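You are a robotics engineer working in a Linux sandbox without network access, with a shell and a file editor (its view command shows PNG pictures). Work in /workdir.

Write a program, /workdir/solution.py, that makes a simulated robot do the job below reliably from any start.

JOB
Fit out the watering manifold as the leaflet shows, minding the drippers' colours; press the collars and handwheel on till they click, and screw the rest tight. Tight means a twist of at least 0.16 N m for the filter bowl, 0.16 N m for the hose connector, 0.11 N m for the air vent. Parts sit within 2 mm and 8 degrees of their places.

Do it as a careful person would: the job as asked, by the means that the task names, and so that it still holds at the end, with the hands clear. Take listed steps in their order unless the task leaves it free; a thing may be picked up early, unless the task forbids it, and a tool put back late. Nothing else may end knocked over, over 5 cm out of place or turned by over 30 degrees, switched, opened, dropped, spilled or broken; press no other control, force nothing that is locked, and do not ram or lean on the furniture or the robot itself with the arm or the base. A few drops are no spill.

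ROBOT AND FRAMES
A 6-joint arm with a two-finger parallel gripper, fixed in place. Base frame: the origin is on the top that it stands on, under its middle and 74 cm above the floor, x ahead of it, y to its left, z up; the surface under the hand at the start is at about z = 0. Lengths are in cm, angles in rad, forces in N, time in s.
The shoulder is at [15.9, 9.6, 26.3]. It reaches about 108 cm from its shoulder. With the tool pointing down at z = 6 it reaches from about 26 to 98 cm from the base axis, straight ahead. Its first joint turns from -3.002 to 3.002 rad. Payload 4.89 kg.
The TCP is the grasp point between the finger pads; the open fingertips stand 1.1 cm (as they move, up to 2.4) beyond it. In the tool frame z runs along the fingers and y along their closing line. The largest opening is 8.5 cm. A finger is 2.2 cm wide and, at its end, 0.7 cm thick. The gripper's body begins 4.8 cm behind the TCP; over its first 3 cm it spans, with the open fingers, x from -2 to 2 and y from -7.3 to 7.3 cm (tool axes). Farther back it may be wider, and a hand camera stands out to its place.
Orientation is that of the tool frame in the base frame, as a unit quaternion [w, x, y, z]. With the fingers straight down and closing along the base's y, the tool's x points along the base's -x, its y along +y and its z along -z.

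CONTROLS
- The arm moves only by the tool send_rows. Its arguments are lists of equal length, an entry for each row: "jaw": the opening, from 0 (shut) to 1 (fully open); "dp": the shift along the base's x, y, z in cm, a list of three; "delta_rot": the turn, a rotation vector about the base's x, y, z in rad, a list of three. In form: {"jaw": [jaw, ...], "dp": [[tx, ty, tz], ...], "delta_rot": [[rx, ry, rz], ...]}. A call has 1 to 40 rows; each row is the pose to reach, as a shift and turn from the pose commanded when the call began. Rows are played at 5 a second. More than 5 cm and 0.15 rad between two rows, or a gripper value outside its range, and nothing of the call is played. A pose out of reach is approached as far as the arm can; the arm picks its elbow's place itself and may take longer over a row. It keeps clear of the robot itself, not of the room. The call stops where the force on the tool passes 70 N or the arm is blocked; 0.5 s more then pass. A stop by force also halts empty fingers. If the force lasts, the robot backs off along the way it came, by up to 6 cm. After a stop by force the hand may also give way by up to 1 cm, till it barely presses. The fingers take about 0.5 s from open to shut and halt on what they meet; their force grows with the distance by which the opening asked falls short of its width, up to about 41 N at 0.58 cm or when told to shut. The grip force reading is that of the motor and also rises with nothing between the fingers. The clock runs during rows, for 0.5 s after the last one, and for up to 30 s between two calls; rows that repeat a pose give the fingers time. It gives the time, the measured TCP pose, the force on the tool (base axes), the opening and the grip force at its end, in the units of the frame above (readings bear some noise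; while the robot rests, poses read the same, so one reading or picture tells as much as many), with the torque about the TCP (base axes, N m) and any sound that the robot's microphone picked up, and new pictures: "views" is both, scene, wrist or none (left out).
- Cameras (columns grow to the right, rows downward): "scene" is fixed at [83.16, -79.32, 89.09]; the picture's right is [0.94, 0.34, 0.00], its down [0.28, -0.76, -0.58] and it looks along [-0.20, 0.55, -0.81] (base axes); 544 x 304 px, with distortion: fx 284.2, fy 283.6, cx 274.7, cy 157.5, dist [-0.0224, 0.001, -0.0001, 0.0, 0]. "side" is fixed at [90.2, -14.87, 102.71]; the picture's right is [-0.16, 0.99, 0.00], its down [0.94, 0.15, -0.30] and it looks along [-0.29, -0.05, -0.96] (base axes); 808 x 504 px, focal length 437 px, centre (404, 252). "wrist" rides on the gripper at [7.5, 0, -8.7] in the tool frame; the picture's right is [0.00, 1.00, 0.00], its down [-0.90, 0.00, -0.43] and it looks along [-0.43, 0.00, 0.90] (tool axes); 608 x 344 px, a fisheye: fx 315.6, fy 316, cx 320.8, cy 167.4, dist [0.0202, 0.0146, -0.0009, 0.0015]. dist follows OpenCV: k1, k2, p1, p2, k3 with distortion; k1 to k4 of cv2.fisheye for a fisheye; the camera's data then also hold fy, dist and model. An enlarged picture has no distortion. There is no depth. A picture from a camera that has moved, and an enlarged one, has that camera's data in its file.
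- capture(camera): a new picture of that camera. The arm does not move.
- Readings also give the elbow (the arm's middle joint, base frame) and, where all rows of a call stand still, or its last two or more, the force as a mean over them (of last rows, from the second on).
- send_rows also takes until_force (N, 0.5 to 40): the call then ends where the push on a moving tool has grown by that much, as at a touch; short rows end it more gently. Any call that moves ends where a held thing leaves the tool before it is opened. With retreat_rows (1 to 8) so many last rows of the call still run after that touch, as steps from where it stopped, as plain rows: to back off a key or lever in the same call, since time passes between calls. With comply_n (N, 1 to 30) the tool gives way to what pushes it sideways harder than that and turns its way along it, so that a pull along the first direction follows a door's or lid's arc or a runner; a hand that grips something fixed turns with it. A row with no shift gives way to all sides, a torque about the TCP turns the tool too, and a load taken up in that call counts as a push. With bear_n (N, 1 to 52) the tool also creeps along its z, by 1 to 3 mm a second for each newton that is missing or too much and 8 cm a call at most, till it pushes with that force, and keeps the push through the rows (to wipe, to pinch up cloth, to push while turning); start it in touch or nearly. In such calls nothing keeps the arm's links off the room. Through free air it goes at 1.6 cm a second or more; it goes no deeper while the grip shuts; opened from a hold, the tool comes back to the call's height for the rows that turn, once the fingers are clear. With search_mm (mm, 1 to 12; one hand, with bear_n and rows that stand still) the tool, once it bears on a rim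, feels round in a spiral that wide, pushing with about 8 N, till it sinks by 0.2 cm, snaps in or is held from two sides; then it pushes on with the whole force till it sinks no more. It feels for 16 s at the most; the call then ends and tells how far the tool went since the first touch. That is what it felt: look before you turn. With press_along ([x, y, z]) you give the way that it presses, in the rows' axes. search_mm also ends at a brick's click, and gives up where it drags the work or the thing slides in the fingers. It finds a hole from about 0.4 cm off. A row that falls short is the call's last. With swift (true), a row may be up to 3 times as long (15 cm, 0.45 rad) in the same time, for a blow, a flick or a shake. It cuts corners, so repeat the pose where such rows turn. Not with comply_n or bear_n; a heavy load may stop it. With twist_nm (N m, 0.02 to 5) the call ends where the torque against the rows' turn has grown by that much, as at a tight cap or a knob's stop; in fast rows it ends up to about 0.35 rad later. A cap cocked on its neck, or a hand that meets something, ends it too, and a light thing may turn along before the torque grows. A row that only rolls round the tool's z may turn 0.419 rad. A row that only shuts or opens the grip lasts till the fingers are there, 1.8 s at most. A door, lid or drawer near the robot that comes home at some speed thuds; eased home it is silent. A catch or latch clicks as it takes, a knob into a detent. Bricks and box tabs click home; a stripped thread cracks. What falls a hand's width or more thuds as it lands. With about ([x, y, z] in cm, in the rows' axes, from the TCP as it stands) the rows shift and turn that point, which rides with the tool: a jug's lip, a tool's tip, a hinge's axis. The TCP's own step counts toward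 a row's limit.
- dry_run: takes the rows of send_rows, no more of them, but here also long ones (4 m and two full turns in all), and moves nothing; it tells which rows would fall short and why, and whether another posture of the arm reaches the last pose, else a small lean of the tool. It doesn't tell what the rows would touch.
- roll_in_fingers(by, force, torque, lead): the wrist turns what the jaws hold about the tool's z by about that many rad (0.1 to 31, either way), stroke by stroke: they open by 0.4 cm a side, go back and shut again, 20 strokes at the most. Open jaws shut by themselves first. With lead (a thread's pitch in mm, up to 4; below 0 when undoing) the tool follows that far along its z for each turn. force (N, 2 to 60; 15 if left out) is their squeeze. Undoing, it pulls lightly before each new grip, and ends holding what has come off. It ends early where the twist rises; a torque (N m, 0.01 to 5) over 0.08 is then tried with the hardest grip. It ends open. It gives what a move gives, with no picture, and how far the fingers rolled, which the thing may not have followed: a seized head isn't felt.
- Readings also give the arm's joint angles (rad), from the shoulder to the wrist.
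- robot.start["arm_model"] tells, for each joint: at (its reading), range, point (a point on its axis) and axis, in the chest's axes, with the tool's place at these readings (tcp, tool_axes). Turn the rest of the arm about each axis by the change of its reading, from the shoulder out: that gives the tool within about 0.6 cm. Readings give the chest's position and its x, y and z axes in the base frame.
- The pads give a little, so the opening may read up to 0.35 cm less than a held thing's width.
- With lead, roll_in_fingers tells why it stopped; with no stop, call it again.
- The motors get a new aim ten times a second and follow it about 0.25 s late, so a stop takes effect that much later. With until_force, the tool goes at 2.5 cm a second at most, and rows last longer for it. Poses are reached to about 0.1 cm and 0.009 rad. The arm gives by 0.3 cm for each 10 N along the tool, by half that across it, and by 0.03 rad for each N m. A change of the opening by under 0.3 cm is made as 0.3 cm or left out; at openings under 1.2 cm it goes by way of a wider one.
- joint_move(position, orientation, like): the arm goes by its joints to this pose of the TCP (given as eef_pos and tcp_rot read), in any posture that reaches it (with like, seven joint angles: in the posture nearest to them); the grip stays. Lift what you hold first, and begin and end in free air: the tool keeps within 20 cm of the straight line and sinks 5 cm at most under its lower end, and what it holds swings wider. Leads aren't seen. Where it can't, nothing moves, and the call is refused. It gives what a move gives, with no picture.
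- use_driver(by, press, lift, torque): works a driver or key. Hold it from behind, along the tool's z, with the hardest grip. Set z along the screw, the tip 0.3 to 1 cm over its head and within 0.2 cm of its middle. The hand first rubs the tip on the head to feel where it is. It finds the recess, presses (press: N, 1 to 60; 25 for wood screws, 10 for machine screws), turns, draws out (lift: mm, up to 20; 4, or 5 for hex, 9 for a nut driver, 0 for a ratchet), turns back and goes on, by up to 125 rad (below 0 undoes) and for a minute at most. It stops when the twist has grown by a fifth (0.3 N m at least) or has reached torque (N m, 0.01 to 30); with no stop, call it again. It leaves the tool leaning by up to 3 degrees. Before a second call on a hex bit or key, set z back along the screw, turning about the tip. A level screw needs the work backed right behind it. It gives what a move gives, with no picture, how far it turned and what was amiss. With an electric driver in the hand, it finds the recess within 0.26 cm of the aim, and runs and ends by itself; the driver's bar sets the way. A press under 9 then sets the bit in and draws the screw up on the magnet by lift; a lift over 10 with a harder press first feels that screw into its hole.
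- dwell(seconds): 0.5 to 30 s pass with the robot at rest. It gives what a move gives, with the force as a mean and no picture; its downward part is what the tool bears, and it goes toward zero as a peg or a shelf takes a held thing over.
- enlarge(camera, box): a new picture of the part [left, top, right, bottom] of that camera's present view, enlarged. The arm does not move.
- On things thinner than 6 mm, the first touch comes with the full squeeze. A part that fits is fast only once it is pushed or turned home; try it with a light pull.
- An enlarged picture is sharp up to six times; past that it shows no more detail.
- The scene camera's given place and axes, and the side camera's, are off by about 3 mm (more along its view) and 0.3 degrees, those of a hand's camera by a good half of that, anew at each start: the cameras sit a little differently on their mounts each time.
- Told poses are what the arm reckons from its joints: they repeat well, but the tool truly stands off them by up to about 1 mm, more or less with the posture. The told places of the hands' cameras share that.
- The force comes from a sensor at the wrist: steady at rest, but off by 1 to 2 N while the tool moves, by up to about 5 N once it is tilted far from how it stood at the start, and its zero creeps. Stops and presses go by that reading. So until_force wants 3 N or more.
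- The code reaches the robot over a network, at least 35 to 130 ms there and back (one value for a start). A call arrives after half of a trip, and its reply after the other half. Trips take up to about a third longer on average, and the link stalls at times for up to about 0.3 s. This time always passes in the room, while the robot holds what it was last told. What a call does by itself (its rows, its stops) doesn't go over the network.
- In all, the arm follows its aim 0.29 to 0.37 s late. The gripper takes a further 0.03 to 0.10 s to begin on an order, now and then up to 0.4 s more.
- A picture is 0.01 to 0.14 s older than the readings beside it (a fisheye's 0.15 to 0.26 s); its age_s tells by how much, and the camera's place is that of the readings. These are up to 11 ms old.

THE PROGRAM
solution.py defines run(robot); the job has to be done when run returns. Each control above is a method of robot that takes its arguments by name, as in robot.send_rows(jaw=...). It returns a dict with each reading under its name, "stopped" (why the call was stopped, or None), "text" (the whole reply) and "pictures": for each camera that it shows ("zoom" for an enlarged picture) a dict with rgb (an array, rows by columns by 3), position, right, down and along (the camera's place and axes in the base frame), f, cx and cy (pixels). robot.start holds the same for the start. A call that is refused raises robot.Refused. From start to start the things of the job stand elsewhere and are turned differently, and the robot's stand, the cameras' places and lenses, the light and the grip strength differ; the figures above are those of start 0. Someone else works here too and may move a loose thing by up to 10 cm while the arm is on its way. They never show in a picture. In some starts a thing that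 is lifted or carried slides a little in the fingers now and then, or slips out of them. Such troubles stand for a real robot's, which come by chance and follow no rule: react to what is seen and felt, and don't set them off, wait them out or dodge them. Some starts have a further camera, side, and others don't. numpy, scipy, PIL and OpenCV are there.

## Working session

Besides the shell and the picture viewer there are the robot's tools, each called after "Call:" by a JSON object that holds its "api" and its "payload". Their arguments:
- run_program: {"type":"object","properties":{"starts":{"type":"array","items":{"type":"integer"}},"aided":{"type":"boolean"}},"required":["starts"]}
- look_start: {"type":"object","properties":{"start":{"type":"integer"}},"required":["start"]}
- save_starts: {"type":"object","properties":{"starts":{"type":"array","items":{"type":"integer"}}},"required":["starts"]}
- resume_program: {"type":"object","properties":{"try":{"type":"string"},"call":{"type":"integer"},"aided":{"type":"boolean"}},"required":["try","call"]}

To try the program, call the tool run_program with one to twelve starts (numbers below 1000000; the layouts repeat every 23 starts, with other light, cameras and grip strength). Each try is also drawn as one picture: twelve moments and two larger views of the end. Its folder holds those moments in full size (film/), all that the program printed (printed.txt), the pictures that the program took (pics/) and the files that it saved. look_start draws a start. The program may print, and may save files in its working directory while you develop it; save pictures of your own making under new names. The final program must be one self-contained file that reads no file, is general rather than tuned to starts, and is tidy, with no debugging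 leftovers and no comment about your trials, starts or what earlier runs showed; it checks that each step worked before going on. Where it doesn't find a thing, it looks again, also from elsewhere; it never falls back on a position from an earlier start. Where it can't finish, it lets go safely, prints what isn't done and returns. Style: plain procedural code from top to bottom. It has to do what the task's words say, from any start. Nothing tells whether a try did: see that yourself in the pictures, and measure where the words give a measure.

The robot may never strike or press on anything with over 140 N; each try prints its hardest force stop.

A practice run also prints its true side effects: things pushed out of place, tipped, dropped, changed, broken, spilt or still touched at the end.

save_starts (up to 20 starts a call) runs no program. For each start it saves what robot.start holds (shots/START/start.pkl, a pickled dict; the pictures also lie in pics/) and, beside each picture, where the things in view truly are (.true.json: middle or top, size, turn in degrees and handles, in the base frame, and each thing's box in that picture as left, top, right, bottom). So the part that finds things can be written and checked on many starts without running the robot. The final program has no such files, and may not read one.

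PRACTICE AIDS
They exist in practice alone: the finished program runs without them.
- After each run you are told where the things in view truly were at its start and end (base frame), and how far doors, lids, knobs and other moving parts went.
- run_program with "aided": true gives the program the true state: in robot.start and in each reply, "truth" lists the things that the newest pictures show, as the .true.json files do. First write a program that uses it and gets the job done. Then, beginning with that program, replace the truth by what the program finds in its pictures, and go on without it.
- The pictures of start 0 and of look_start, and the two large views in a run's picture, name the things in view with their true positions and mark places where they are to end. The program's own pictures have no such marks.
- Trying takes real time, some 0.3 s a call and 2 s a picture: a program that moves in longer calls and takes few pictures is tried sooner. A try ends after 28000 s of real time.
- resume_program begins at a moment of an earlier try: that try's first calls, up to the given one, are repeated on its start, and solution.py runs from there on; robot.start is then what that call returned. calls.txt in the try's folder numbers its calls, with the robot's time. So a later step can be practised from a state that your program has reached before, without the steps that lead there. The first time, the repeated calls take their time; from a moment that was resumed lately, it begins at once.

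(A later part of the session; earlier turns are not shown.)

View /workdir/pics/end_073.png

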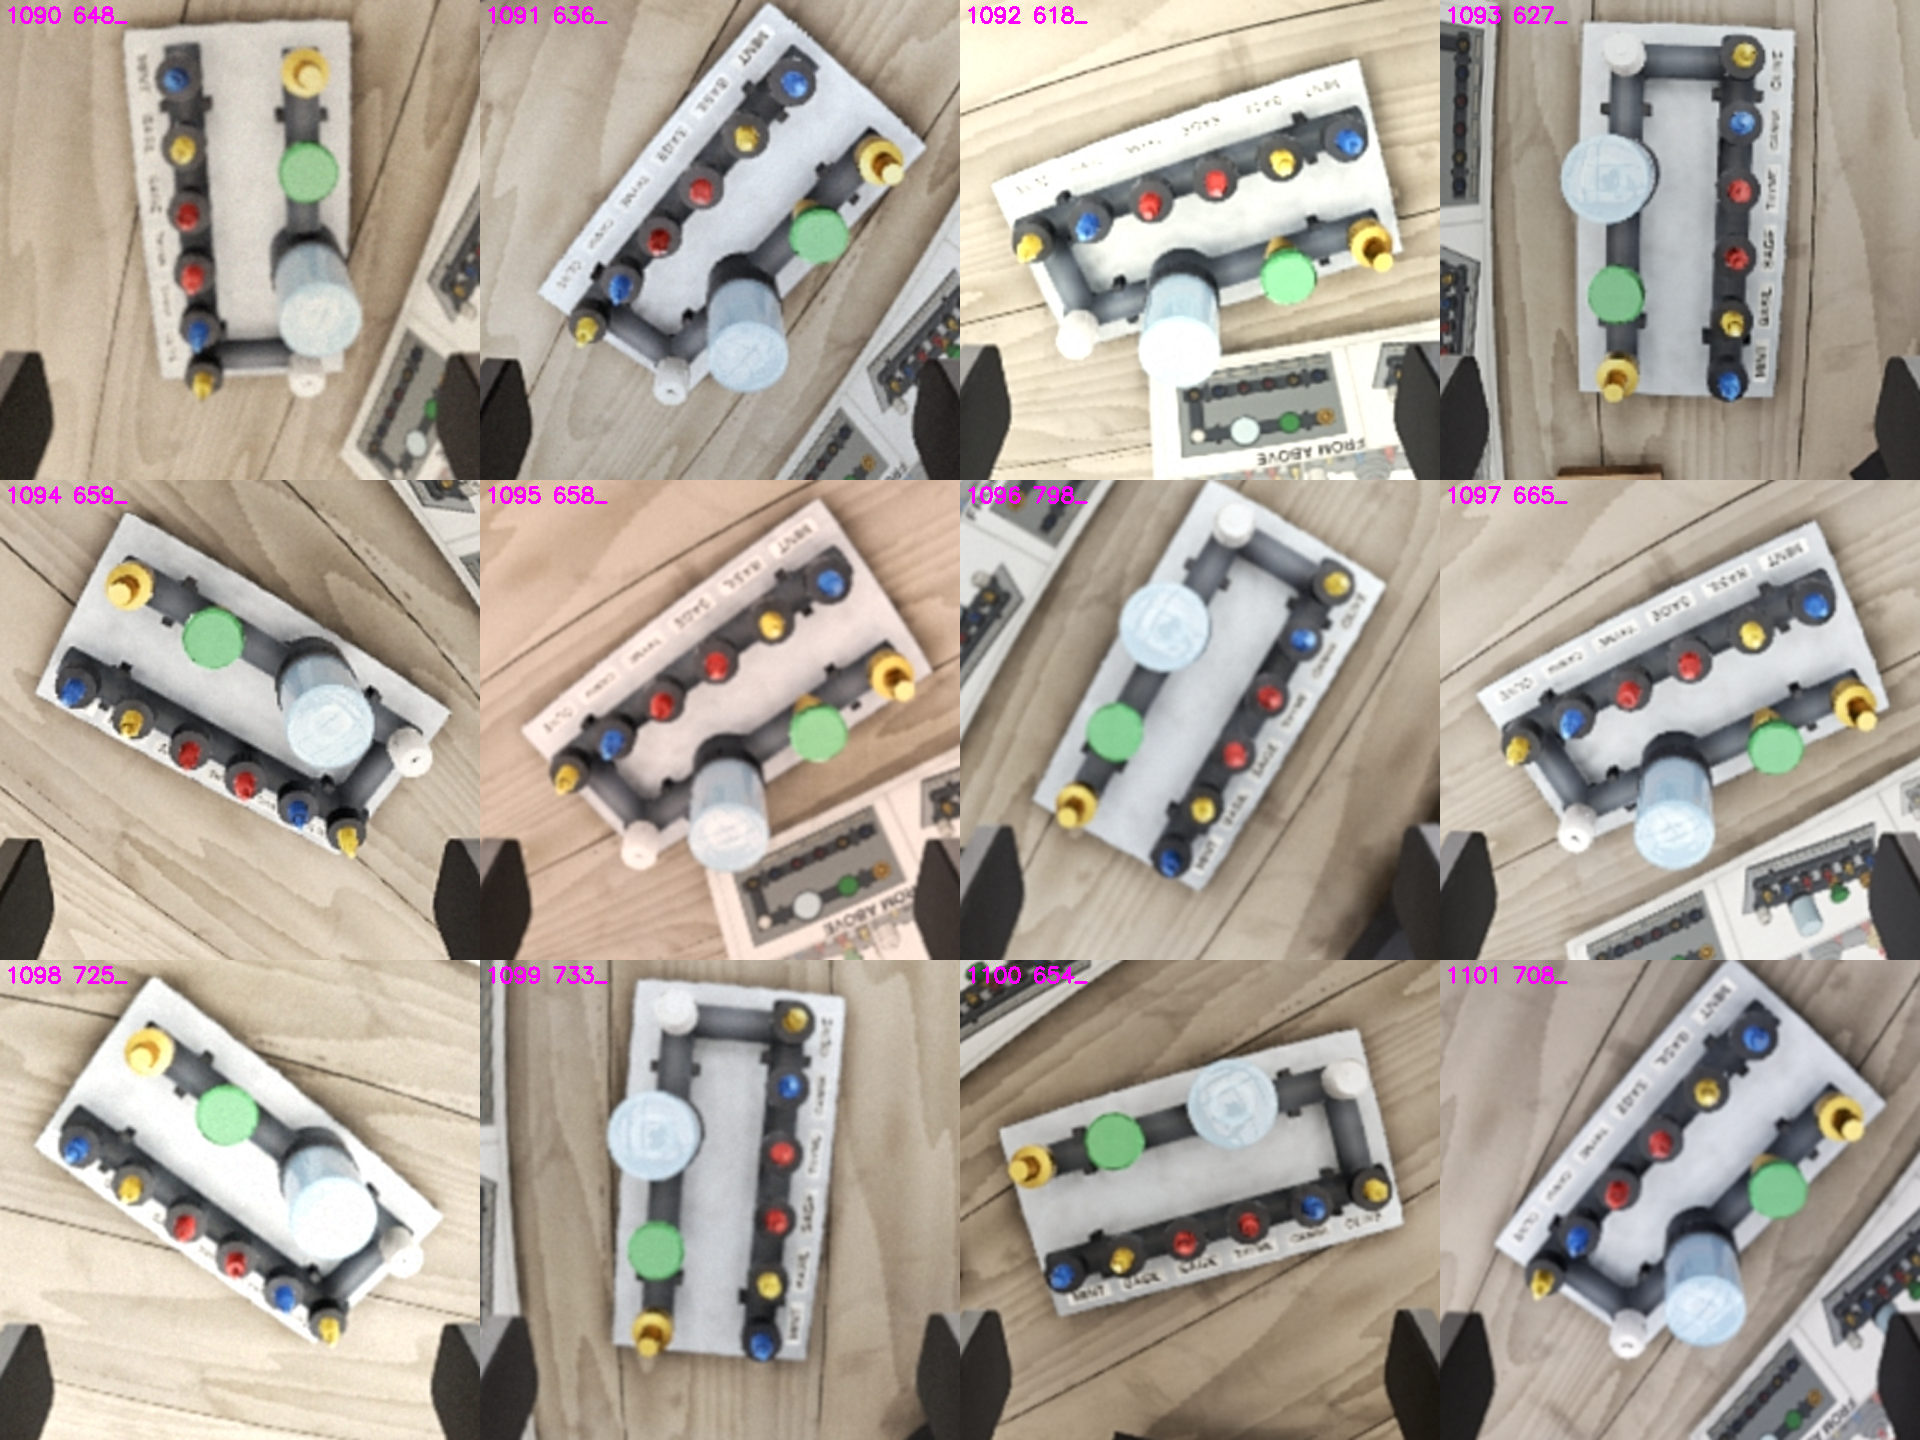

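```bash
cd /workdir && python3 - <<'E'
import cv2,numpy as np,glob
fs=['741_zoom','747_zoom','756_zoom','764_zoom','769_zoom','779_zoom']
ims=[]
for f in fs:
    im=cv2.resize(cv2.imread(f'runs/073_start1096/pics/{f}.png'),(480,300)); cv2.putText(im,f,(5,22),0,0.7,(255,0,255),2); ims.append(im)
cv2.imwrite('pics/s1096.png',np.vstack([np.hstack(ims[:3]),np.hstack(ims[3:])]))
E
sed -n 520,1050p solution.py
```

```text
    bright, warm = tones(view)
    wood = view.wood / 100
    brass = np.clip(warm - (wood[0] - wood[2]), 0, 0.6)
    grey = np.clip(1 - warm / (wood[0] - wood[2]), 0, 0.8) - brass
    along = np.arange(-12, 12.1, 2)
    board = [(x, y, 1.1) for x in along for y in (-6.4, 0.3) if y < 0 or x < 9]
    pipes = [(x, y, 3.3) for x in along[1:-1] for y in (-3.4, 4.0) if y < 0 or abs(x - VALVE[0]) > 2]
    pipes += [(10.5, y, 3.3) for y in (-1.5, 0.3, 2)]
    around = polygon_points([(-15.3, -9.2, 0), (15.3, -9.2, 0), (15.3, 9.2, 0), (-15.3, 9.2, 0)], 3)[0]

    def mean(image, points):
        return sweep(view, image, points, xs, ys, yaws)
    score = (mean(grey, board + pipes) - mean(grey, around) + 0.4 * mean(brass, [VALVE + (4.0,)])
             + 0.6 * np.clip(mean(bright, board) - mean(bright, pipes), -0.5, 0.5))
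    found = [fit_manifold(view, pose, fitted) for pose in best_places(score, xs, ys, yaws, 3)]
    return max(found, key=lambda f: f[1])


def fit_manifold(view, pose, fitted=()):
    """Fit the manifold from a pose that may be about a centimetre off."""
    model = manifold_model(fitted, with_board=True)
    pose = slide(view, pose, model, (1.0, 1.0, 0, 0, 0, 0.06))
    return fit([view], pose, model, (1, 1, 0, 0, 0, 0.1))


def spot_leaflet(view, manifold):
    """Search behind the manifold for the leaflet: a white sheet with two dark drawings at its foot."""
    middle = to_world(manifold, (0, 20, 0))
    xs, ys = (np.arange(-22, 23.0) + round(m) for m in middle[:2])
    yaws = yaw_of(manifold) + np.radians(np.arange(-50, 51, 2.5))
    bright, warm = tones(view)
    wood = view.wood / 100
    white = np.clip(1 - warm / (wood[0] - wood[2]), 0, 0.7) + np.clip(bright - wood.mean(), -0.6, 0.3)
    rungs, columns = np.array([0.7, 5, 10, 15, 20]), np.arange(-20, 21, 4)
    sheet = np.vstack([leaflet_points(columns, 0.7), leaflet_points(columns, 20)]
                      + [leaflet_points(x, rungs) for x in (-20.2, 20.2)])
    dark = np.vstack([leaflet_points(x, (2.5, 5)) for x in (9, 12, 15, 18)] + [leaflet_points((-3, 0, 2), 4)])
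    beside = np.vstack([leaflet_points(x, rungs) for x in (-22.5, 22.5)] + [[(x, -1.5, 0) for x in columns]])

    def mean(points):
        return sweep(view, white, points, xs, ys, yaws)
    half, length = LEAFLET[:2]
    model = make_model(lines=polygon_points(leaflet_points((-half, half, half, -half), (0, 0, length, length)), 0.7))
    found = []
    for pose in best_places(mean(sheet) - 0.6 * mean(beside) - 0.4 * mean(dark), xs, ys, yaws, 2):
        pose = slide(view, pose, model, (1.5, 1.5, 0, 0, 0, 0.05))
        found.append(fit([view], pose, model, (1, 1, 0.02, 0.003, 0, 0.1)))
    return max(found, key=lambda f: f[1])[0]


# ---------------------------------------------------------------------------------------------
# Finding the parts

def ramp(values, zero, one):
    return np.clip((values - zero) / (one - zero), 0, 1)


def likeness(view, kind):
    """How much each pixel has the colour of this kind of part, from 0 to 1."""
    if kind in view.colours:
        return view.colours[kind]
    hue, spread, strength, darkest, brightest = KINDS[kind][2]
    tone = view.tone - view.wood
    red, yellow, bright = tone[..., 0] - tone[..., 1], tone[..., 1] - tone[..., 2], tone.mean(2)
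    lit = ramp(bright, darkest - 20, darkest + 5) * ramp(bright, brightest + 10, brightest - 20)
    chroma, warmth = np.hypot(red, yellow), view.wood[0] - view.wood[2]
    if hue is None:
        shade = np.clip(-0.15 * bright, 0, 16)         # wood is that much warmer where it is darker
        colour = ramp(shade - red - yellow, 3, 9) * ramp(chroma - warmth, 30, 15)
    else:
        off = np.abs(wrap(np.arctan2(yellow, red) - np.radians(hue))) / np.radians(spread)
        colour = ramp(off, 1.1, 0.6) * ramp(chroma / strength, 0.35, 0.9) * ramp(chroma / strength, 5, 3.5)
    view.colours[kind] = (lit * colour).astype(np.float32)
    return view.colours[kind]


def skin(shape):
    """Points spread over the outside of a solid."""
    heights = np.linspace(RACK[1] - RACK[0] + 0.1 if shape == 'dripper' else 0.02, height_of(shape) - 0.02, 9)
    a, z = (grid.ravel() for grid in np.meshgrid(np.linspace(0, 2 * np.pi, 16, endpoint=False), heights))
    r = radii_at(SHAPES[shape][0], z)
    return np.c_[r * np.cos(a), r * np.sin(a), z]


def coverage(view, image, shape, pose):
    """How well the image's bright patch matches the silhouette of a solid, from -1 to 1."""
    points = skin(shape)
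    seen = in_sight(view, to_world(pose, points))
    if seen.mean() < 0.6:
        return 0.0
    inner = points * [0.86, 0.86, 0.9] + 0.05 * height_of(shape) * UP
    inside = sample(image, project(view, to_world(pose, inner[seen]))[None]).mean()
    hull = cv2.convexHull(project(view, to_world(pose, points)).astype(np.float32))[:, 0]
    rim, along = polygon_points(hull, 1.5)
    rim = rim + along[:, ::-1] * [1, -1] * (1.5 + 0.3 * pixels_per_cm(view, pose[1]))
    return float(inside - sample(image, rim[None]).mean())


def patches(view, image, middle, span, z, radius):
    """The places at height z, within a square, where the image has a bright patch of that radius."""
    steps = np.arange(-span, span, 0.25)
    plane = np.stack(np.meshgrid(steps + middle[0], steps + middle[1], [z]), -1)[:, :, 0]
    flat = sample(image, project(view, plane))
    blobs = cv2.GaussianBlur(flat, (0, 0), 2.8 * radius) - cv2.GaussianBlur(flat, (0, 0), 7 * radius)
    peaks = (blobs == cv2.dilate(blobs, np.ones((9, 9)))) & (blobs > 0.1)
    places = plane[peaks][np.argsort(-blobs[peaks])]
    return places[in_sight(view, places)]


def middle_of(shape, pose):
    return to_world(pose, height_of(shape) / 2 * UP)


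def size_of(shape):
    """The diameter of the ball round a solid."""
    return 2 * np.linalg.norm(np.array(SHAPES[shape][0]) - [0, height_of(shape) / 2], axis=1).max()


def pointing(shape, middle, axis):
    """The pose of a solid with this middle and this axis."""
    across = np.cross(axis, LEVEL[np.argmin(np.abs(axis))])
    return np.c_[unit(across), np.cross(axis, unit(across)), axis], middle - height_of(shape) / 2 * axis


def lowest_point(shape, pose):
    """The height of a solid's lowest point."""
    r, z = np.array(SHAPES[shape][0]).T
    return pose[1][2] + (z * pose[0][2, 2] - r * np.sin(lean_of(pose))).min()


def colour_patches(view, image, shape, middle, span, z, hidden):
    """The places at height z, within a square and not hidden, where the image has a patch of a part's size."""
    places = patches(view, image, middle, span, z, radius_of(shape))
    return places[distances(np.linspace(places, np.tile(view.pose[1], (len(places), 1)), 60), hidden).min(0) > 0]


def make_part(kind, pose, merit):
    """A loose part as it has been seen; merit tells how well it has matched the pictures."""
    return Record(kind=kind, shape=KINDS[kind][0], pose=pose, merit=merit)


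def best_first(parts):
    return sorted(parts, key=lambda part: -part.merit)


def shifted(view, kind, pose, spans, screens=()):
    """The part that best fits a view once it is shifted by up to spans along the base's axes."""
    shape, frame, spans = KINDS[kind][0], (LEVEL, pose[1]), np.r_[spans, 0, 0, 0]
    model = make_model([(shape, relative(frame, pose))], [(other, relative(frame, place)) for other, place in screens])
    frame, quality = fit([view], slide(view, frame, model, spans), model, spans / 2, (3, 2, 1.5))
    pose = pose[0], frame[1]
    return make_part(kind, pose, quality + 0.3 * coverage(view, likeness(view, kind), shape, pose))


def spot(view, kind, middle, span, hidden):
    """What looks like parts of one kind that stand upright within a square: drippers in their rack,
    the others on the table."""
    shape = KINDS[kind][0]
    image, height, floor = likeness(view, kind), height_of(shape), RACK[0] * (shape == 'dripper')
    found = []
    for place in colour_patches(view, image, shape, middle, span, floor + 0.6 * height, hidden)[:20]:
        if coverage(view, image, shape, standing(place, floor)) > 0.05:
            sight = (place - view.pose[1]) / (place - view.pose[1])[2]
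            poses = [standing(place + share * height * sight, floor) for share in np.linspace(-0.4, 0.4, 9)]
            poses = [max(poses, key=lambda pose: coverage(view, image, shape, pose))] + poses[::2] * (height >= 5)
            found.append(best_first(shifted(view, kind, pose, (0.6, 0.6, 0)) for pose in poses)[0])
    return found


def evidence(view, kind, shrink):
    """Nine shrunk pictures: how clearly an edge runs near each pixel in each of eight directions, and
    how much the pixel has a part's colour; each against its surroundings."""
    pixels = np.dstack(np.meshgrid(*(np.arange(size) for size in view.size)))
    near = np.ones((int(2.5 * shrink) | 1,) * 2)
    layers = [cv2.dilate(edge_strength(view, pixels, np.array([[np.cos(a), np.sin(a)]])).astype(np.float32), near)
              for a in np.arange(8) * np.pi / 8] + [likeness(view, kind)]
    layers = [cv2.resize(layer, None, fx=1 / shrink, fy=1 / shrink, interpolation=cv2.INTER_AREA) for layer in layers]
    return np.array([layer - cv2.blur(layer, (width, width)) for layer, width in zip(layers, [13] * 8 + [81])])


def attitude_scores(view, kind, point, axes, middles):
    """How well a close view matches a part, for each direction of its axis and each place of its middle
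    near a point. For each direction, the part's outline and colour are laid over the view at all shifts."""
    shape, nominal = KINDS[kind][0], np.r_[point[:2], 2.0]
    model, core = make_model([(shape, standing((0, 0)))]), 0.85 * skin(shape)[::7] + 0.075 * height_of(shape) * UP
    shrink = pixels_per_cm(view, nominal) * size_of(shape) / 40
    layers = np.pad(evidence(view, kind, shrink), ((0, 0), (40, 40), (40, 40)))
    cells = np.clip(np.rint((project(view, middles) + 0.5) / shrink - 0.5).astype(int), 0, layers.shape[1] - 81)
    low, extent = cells.min(0), np.ptp(cells, axis=0) + 1
    windows = np.lib.stride_tricks.sliding_window_view(layers, extent[::-1], (1, 2))
    zoom = np.rint(14 * to_local(view.pose, nominal)[2] / to_local(view.pose, middles)[:, 2]).astype(int)
    zooms, zoom = np.unique(zoom, return_inverse=True)
    bare = Record(**{**vars(view), 'hand': None, 'size': (3000, 3000)})
    scores = np.zeros((len(axes), len(middles)), np.float32)
    for k, axis in enumerate(axes):
        pose = pointing(shape, nominal, axis)
        points, tangents = visible_edges(bare, pose, model)
        if len(points) < 8:
            continue
        keep = np.linspace(0, len(points) - 1, 60).astype(int)
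        pixels, _, normals = picture_normals(view, points[keep], tangents[keep])
        pixels = np.vstack([pixels, project(view, to_world(pose, core))]) - project(view, nominal)
        layer = np.r_[np.rint(np.arctan2(normals[:, 1], normals[:, 0]) * 8 / np.pi).astype(int) % 8, [8] * len(core)]
        x, y = (np.clip(np.rint(pixels / shrink * zooms[:, None, None] / 14), -40, 40).astype(int) + 40 + low).T
        scores[k] = windows[layer[:, None], y, x].mean(0)[zoom, cells[:, 1] - low[1], cells[:, 0] - low[0]]
    return scores


def rough_poses(views, kind, point, blocks):
    """The poses near a point, in any attitude and close to some support, in which a part best matches
    several close views."""
    shape = KINDS[kind][0]
    size, bore = size_of(shape), min([r for r, _ in SHAPES[shape][1]] or [0])
    across, heights = np.arange(-3, 3.01, size / 30), np.arange(0.4, 7.5, size / 30)
    middles = np.stack(np.meshgrid(point[0] + across, point[1] + across, heights), -1).reshape(-1, 3)
    room = np.minimum(distances(middles, blocks), middles[:, 2])
    middles = middles[(room > 0.25 - 1.2 * bore) & (room < size / 2 + 0.3)]
    if len(middles) == 0:
        return [standing(point)]
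    rise, around = np.linspace(-1, 1, 400), np.arange(400) * 2.39996
    axes = np.c_[np.sqrt(1 - rise ** 2) * np.cos(around), np.sqrt(1 - rise ** 2) * np.sin(around), rise]
    axes = axes[200:] if shape in REVERSIBLE else axes
    scores = sum(attitude_scores(view, kind, point, axes, middles) for view in views)
    best, found = scores.argmax(1), []
    for k in np.argsort(-scores.max(1)):
        if all(axes[k] @ axis < 0.9 or np.linalg.norm(middles[best[k]] - middle) > 0.8 for middle, axis in found):
            found.append((middles[best[k]], axes[k]))
    return [pointing(shape, middle, axis) for middle, axis in found[:6]]


def flipped(shape, pose):
    return pointing(shape, middle_of(shape, pose), -pose[0][:, 2])


def refine(job, views, kind, pose, screens):
    """Fit a part's pose freely to several close views, from a pose that may be some millimetres off.
    A pose that sinks into the manifold loses merit."""
    shape = KINDS[kind][0]
    for reaches in ((8, 7, 6, 5), (5, 5, 4, 4), (3, 3, 2.5)):
        model = make_model([(shape, standing((0, 0)))], [(other, relative(pose, place)) for other, place in screens])
        pose, quality = fit(views, pose, model, (0.3, 0.3, 0.3, 0.2, 0.2, 0), reaches, height_of(shape) / 2 * UP)
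    colour = np.mean([coverage(view, likeness(view, kind), shape, pose) for view in views])
    core = 0.75 * to_world(pose, skin(shape)) + 0.25 * middle_of(shape, pose)
    sunk = -distances(core, manifold_obstacles(job)).min()
    return make_part(kind, pose, quality + 0.3 * colour - 0.8 * ramp(sunk, 0.12, 0.54))


def solids_near(job, point):
    """The known solids that may hide something at this point."""
    solids = manifold_solids(job) + [(part.shape, part.pose) for part in job.loose]
    return [(shape, pose) for shape, pose in solids if np.linalg.norm(middle_of(shape, pose) - point) < 9]


def locate(job, views, kind, point, guesses=()):
    """The part of this kind that several close views show near a point, in whatever attitude."""
    shape, screens = KINDS[kind][0], solids_near(job, point)
    poses = rough_poses(views, kind, point, obstacles(job)) + list(guesses)
    seats = [on_seat(job, at, SEATS[shape][1]) for step, at in STEPS[len(job.fitted):] if step == kind]
    poses += [pose for pose in seats if np.linalg.norm((pose[1] - point)[:2]) < 3]
    best = best_first(refine(job, views, kind, pose, screens) for pose in poses)[0].pose
    part = best_first(refine(job, views, kind, pose, screens) for pose in (best, flipped(shape, best)))[0]
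    if shape in REVERSIBLE and lean_of(part.pose) > np.pi / 2:
        part.pose = flipped(shape, part.pose)
    on_board = (np.abs(to_local(job.manifold, middle_of(shape, part.pose))[:2]) < BOARD[:2]).all()
    above = lowest_point(shape, part.pose) - BOARD[2] * on_board
    sight = np.mean([unit(part.pose[1] - view.pose[1]) for view in views], 0)
    part.pose = part.pose[0], part.pose[1] - sight / sight[2] * above * (abs(above) < 0.25)
    return part


# ---------------------------------------------------------------------------------------------
# The arm's kinematics and the room that it needs

def turns(axis, angles):
    cross, angles = np.cross(LEVEL, axis), np.asarray(angles, float)[..., None, None]
    return LEVEL + np.sin(angles) * cross + (1 - np.cos(angles)) * cross @ cross


def spun(rotations, vectors):
    return (rotations @ np.asarray(vectors, float)[..., None])[..., 0]


def hand_rotations(headings, tilts):
    """The hand pointing down with its camera looking along the heading, then tilted that way."""
    return turns(UP, headings) @ turns([0, -1, 0], tilts) @ np.diag([-1.0, 1, -1])


def heading_grid(tilts, count=24):
    """All pairs of these tilts and of evenly spread headings."""
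    return (a.ravel() for a in np.meshgrid(np.linspace(-np.pi, np.pi, count, endpoint=False), tilts))


def link_poses(joints):
    """How each link has moved from its place at zero, and last the hand's pose."""
    rotation, origin, poses = LEVEL, np.zeros(3), []
    for k, (axis, point) in enumerate(zip(JOINT_AXES, JOINT_POINTS)):
        step = turns(axis, joints[..., k])
        origin = origin + spun(rotation, point - step @ point)
        rotation = rotation @ step
        poses.append((rotation, origin))
    return poses + [(rotation @ TOOL_AT_ZERO[0], origin + rotation @ TOOL_AT_ZERO[1])]


def joints_for(rotations, points, wrist, slack=0.0):
    """Joint angles for poses of the hand, NaN where out of reach. wrist is 1, or -1 for the flipped
    posture that reaches closer to the base."""
    centre = points - 24.2 * rotations[..., 2] - JOINT_POINTS[0]
    with np.errstate(invalid='ignore', divide='ignore'):
        base = np.arctan2(centre[..., 1], centre[..., 0]) - np.arcsin(13.4 / np.hypot(centre[..., 0], centre[..., 1]))
        centre, rotations = spun(turns(UP, -base), centre), turns(UP, -base) @ rotations
        swing = wrist * np.arccos(rotations[..., 1, 2])
        pitch = np.arctan2(-rotations[..., 0, 2], -rotations[..., 2, 2]) + np.pi * (wrist < 0)
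        out, high = centre[..., 0] - 10 * np.cos(pitch), centre[..., 2] + 10 * np.sin(pitch)
        elbow = np.arccos((out ** 2 + high ** 2 - 42.5 ** 2 - 39.2 ** 2) / (2 * 42.5 * 39.2))
        shoulder = np.arctan2(out, high) - np.arctan2(39.2 * np.sin(elbow), 42.5 + 39.2 * np.cos(elbow))
        rest = turns([1, 0, 0], swing) @ turns([0, -1, 0], pitch) @ rotations @ TOOL_AT_ZERO[0].T
        joints = np.stack([wrap(base), shoulder, elbow, shoulder + elbow - pitch, swing,
                           np.arctan2(rest[..., 0, 2], rest[..., 0, 0])], -1)
    within = ((joints > JOINT_LIMITS[0] - slack) & (joints < JOINT_LIMITS[1] + slack)).all(-1, keepdims=True)
    return np.where(within, joints, np.nan)


def beads(start, end, radius, count):
    """A row of balls, each as x, y, z and radius."""
    return np.c_[np.linspace(start, end, count), np.full(count, radius)]


def hand_balls(gap):
    """Balls that enclose the fingers, the gripper's body and the camera, in the tool frame."""
    inner, tip = gap / 2, tip_length(gap)
    finger = [beads((-1.1, inner + y, tip - z), (1.1, inner + y, tip - z), 0, 3)
              for y, z in ((0, 0), (.7, 0), (.75, 2), (0, 3.8))]
    finger += [beads((x, inner + .7, tip - 5.1), (x, 1.3, -8), .8, 3) for x in (-1.25, 1.25)]
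    finger += [beads((0, inner + .65, tip - 1.6), (0, inner + .9, tip - 3.4), .75, 2),
               beads((-.7, inner + 2.1, tip - 5), (.7, inner + 2.1, tip - 5), 1.3, 2),
               beads((0, 4.6 + gap / 9, -8.2), (0, 2, -7), 2.3, 2)]
    finger = np.vstack(finger)
    return np.vstack([finger, finger * [1, -1, 1, 1], beads((0, 0, -11), (0, 0, -19), 4.6, 3),
                      beads((-4.3, -1, -10.5), (-4.3, 1, -10.5), 2.3, 2), beads((7.9, 0, -10.4), (5, 0, -12), 3, 2)])


def part_balls(shape, pose):
    """Balls that enclose a part."""
    height, radius = height_of(shape), radius_of(shape)
    ends = to_world(pose, [(0, 0, min(radius, height) / 2), (0, 0, height - min(radius, height) / 2)])
    return beads(*ends, 1.12 * radius, 3)


def block(pose, low, high, radius=0.0):
    """An obstacle: a box in this frame, widened in x and y by a radius."""
    low, high = np.array(low, float), np.array(high, float)
    return pose[0], to_world(pose, (low + high) / 2), (high - low) / 2, radius


def pillar(pose, radius, height):
    return block(pose, (0, 0, 0), (0, 0, height), radius)


def envelope(shape):
    """A few cylinders, as radius and height, that together enclose a solid."""
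    steps = []
    for r, z in SHAPES[shape][0][::-1]:
        if steps and r < steps[-1][0] + 0.22:
            steps[-1][0] = max(steps[-1][0], r)
        else:
            steps.append([r, z])
    return steps


def distances(points, blocks):
    """How far each point is from the nearest of these obstacles."""
    nearest = np.full(points.shape[:-1], np.inf)
    for rotation, middle, half, radius in blocks:
        out = np.abs((points - middle) @ rotation) - half
        side = np.linalg.norm(np.maximum(out[..., :2], 0), axis=-1) + np.minimum(out[..., :2].max(-1), 0) - radius
        nearest = np.minimum(nearest, np.where((side > 0) & (out[..., 2] > 0), np.hypot(side, out[..., 2]),
                                               np.maximum(side, out[..., 2])))
    return nearest


def large_obstacles(job):
    """The robot's own stand and the leaflet, each with some room to spare."""
    base = standing((0, 0))
    blocks = [block(base, (-12, -21.5, 7), (15.5, 13.5, 11.2), 0.5), pillar(standing((0, -2)), 11.5, 8),
              pillar(standing((6, 0)), 8.5, 34), pillar(standing((-8.5, -16.7)), 3.5, 120)]
    if job.leaflet is not None:
        sheet = compose(job.leaflet, (turn([-LEAFLET[2], 0, 0]), LEAFLET[3] * UP))
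        blocks.append(block(sheet, (-LEAFLET[0], 0, -1), (LEAFLET[0], 18, LEAFLET[1] + 0.5), 0.5))
    return blocks


def manifold_obstacles(job):
    """The manifold with its base, its clips and what has been fitted to it."""
    blocks = [block(job.manifold, (-BOARD[0], -BOARD[1], 0), BOARD)]
    blocks += [block(job.manifold, (x - 0.4, y - 1.7, 0), (x + 0.4, y + 1.7, 2.4)) for x, y in CLIPS]
    return blocks + [pillar(pose, *step) for shape, pose in manifold_solids(job) for step in envelope(shape)]


def obstacles(job, but=None):
    """Everything that is known to stand on the table, but for one loose part."""
    blocks = large_obstacles(job) + [pillar(standing(xy), RACK[2], RACK[1]) for xy in job.rack]
    blocks += [pillar(part.pose, radius_of(part.shape), height_of(part.shape)) for part in job.loose if part is not but]
    return blocks if job.manifold is None else blocks + manifold_obstacles(job)


def clearance(joints, balls, blocks):
    """The least distance from the arm and the hand's balls to the obstacles and to the upper arm."""
    links = link_poses(joints)

    def placed(link, group):
        return group[:, :3] @ np.swapaxes(links[link][0], -1, -2) + links[link][1][..., None, :]
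    groups = [(6, balls), (2, beads((6, 1, 68.8), (6, 15.8, 68.8), 6, 4)), (2, beads((6, .7, 74), (6, .7, 104), 5, 6)),
              (3, beads((6, -1.3, 108), (6, 12.7, 108), 5, 4)), (4, beads((5, 13.4, 108), (17, 13.4, 108), 5, 3)),
              (4, beads((16, 11.4, 108), (16, 15.4, 108), 5, 2))]
    points = np.concatenate([placed(*group) for group in groups], -2)
    radii = np.concatenate([group[:, 3] for _, group in groups])
    room = np.minimum(distances(points, blocks), points[..., 2]) - radii
    upper = np.vstack([beads((6, 13.8, 26.3), (6, 13.8, 68.8), 7.2, 9), beads((6, 4, 26.3), (6, 15.8, 26.3), 7.8, 3)])
    apart = np.linalg.norm(points[..., None, :] - placed(1, upper)[..., None, :, :], axis=-1) - upper[:, 3]
    inner = np.arange(len(radii)) < len(balls)
    return np.minimum(room.min(-1), (apart.min(-1) - radii)[..., inner].min(-1))


def carried_balls(job):
    balls = hand_balls(job.gap)
    return balls if job.held is None else np.vstack([balls, part_balls(job.held.shape, job.held.pose)])


def ranked(job, rotations, stops, costs, balls, blocks, margin, wrists=(1, -1)):
    """The best of many ways to hold the hand: each is a rotation and a few points that it must reach.
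    Gives the index of each and its joint angles at the first point. wrists are the preferred postures."""
    options = []
    for wrist in (1, -1):
        joints = joints_for(np.repeat(rotations[:, None], stops.shape[1], 1), stops, wrist)
        index = np.flatnonzero(np.isfinite(joints).all((1, 2)) & np.isfinite(costs))
        index = index[clearance(joints[index, -1], balls, blocks) > margin]
        room = clearance(joints[index], balls, blocks).min(1)
        first = joints[index, 0]
        total = (costs[index] + 0.12 * np.abs(first - job.joints).sum(1) + 2.5 * (wrist * job.joints[4] < 0)
                 + 6 * (wrist not in wrists) + 1.5 * np.maximum(margin + 0.8 - room, 0))
        options += [(c, k, q) for c, k, q, r in zip(total, index, first, room) if r > margin]
    return [option[1:] for option in sorted(options, key=lambda option: option[0])]


def between(start, end, step=0.06):
    return np.linspace(start, end, 2 + int(np.abs(end - start).max() / step))


def straight(joints, way):
    """The joint angles along a straight shift of the hand."""
    rotation, point = link_poses(joints)[-1]
    shares = np.linspace(0, 1, 1 + int(np.ceil(np.linalg.norm(way) / 1.5)))[:, None]
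    path = joints_for(np.tile(rotation, (len(shares), 1, 1)), point + shares * way, np.sign(joints[4]), 0.04)
    path[0] = joints
    return path


def exits(joints, balls, blocks):
    """Straight paths that come no closer to anything, each with the room at its end: upward, and
    aslant or a little closer where that does not lead into the open."""
    here, found = clearance(joints, balls, blocks), []
    ways = [UP] + [unit(yawed(k * np.pi / 4) @ [1, 0, slope]) for slope in (2, 0.5) for k in range(8)]
    for least, way in ((min(here - closer, 1.0), way) for closer in (0.15, 0.5) for way in ways):
        for length in (0, 2, 4, 7, 10, 14, 19, 25):
            path = straight(joints, length * way)
            rooms = clearance(path, balls, blocks)
            if not rooms.min() > least:
                break
            if rooms[-1] > 0.6:
                found.append((path, rooms[-1]))
        if any(room > 2 for _, room in found):
            break
    return found[:3] + found[3:][-8:]


def stations(joints, heights, radii):
    """Joint angles with the hand upright above the table, with the base turned about as in joints."""
    found = []
    for swivel in (0, -0.4, 0.4, -0.9, 0.9):
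        for height in heights:
            for radius in radii:
                point = on_table(JOINT_POINTS[0]) + yawed(joints[0] + swivel) @ [radius, 13.4, height]
                station = joints_for(hand_rotations(joints[0] + swivel + np.pi / 2, 0), point, np.sign(joints[4]))
                found.append(np.r_[station[:5], joints[5]])
    return [station for station in found if np.isfinite(station).all()]


def route(start, goal, balls, blocks):
    """A free path of joint angles: up, across and down again, by way of a station if need be."""
    def free(a, b, margin):
        return clearance(between(a, b, 0.03), balls, blocks).min() > margin
    ups, downs = exits(start, balls, blocks), exits(goal, balls, blocks)
    for margin in (2.0, 0.6):
        tops, feet = ([path for path, room in paths if room > margin] for paths in (ups, downs))
        for up, down in sorted(((a, b) for a in tops for b in feet), key=lambda p: len(p[0]) + len(p[1])):
            if free(up[-1], down[-1], margin):
                return np.vstack([up, between(up[-1], down[-1]), down[::-1]])
        for via in [s for q in (start, goal, (start + goal) / 2) for s in stations(q, (22, 36), (32, 48))]:
            up = next((path for path in tops if free(path[-1], via, margin)), None)
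            down = up is not None and next((path for path in feet if free(via, path[-1], margin)), False)
            if down is not False:
                return np.vstack([up, between(up[-1], via), between(via, down[-1]), down[::-1]])
    return None


# ---------------------------------------------------------------------------------------------
# Moving

def note(job, reply):
    """Keep the readings of a reply."""
    if 'pop' in str(reply.get('heard')):
        job.popped.append(min(job.hand[1], np.array(reply['eef_pos'], float), key=lambda point: point[2]))
    quaternion = unit(np.array(reply['tcp_rot'], float))
    cross = np.cross(LEVEL, quaternion[1:])
    job.hand = (LEVEL + 2 * quaternion[0] * cross + 2 * cross @ cross, np.array(reply['eef_pos'], float))
    job.joints = np.delete(reply['joint angles'], 2)
    job.gap, job.squeeze = reply['finger_gap'], reply['gripper_force']
    job.heard += str(reply.get('heard') or '')
    job.force = np.array(reply.get('mean force') or reply['wrist_force'], float)
    return reply


def send(job, shifts, rotations=None, **options):
    """Play rows of shifts and turns from the present pose, with the opening last asked."""
    rotations = np.zeros((len(shifts), 3)) if rotations is None else rotations
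    return note(job, job.robot.send_rows(jaw=[job.opening / FULL_OPENING] * len(shifts),
                                         dp=np.asarray(shifts, float).tolist(),
                                         delta_rot=np.asarray(rotations, float).tolist(), **options))


def shift(job, by, step=2.0, rest=1, **options):
```

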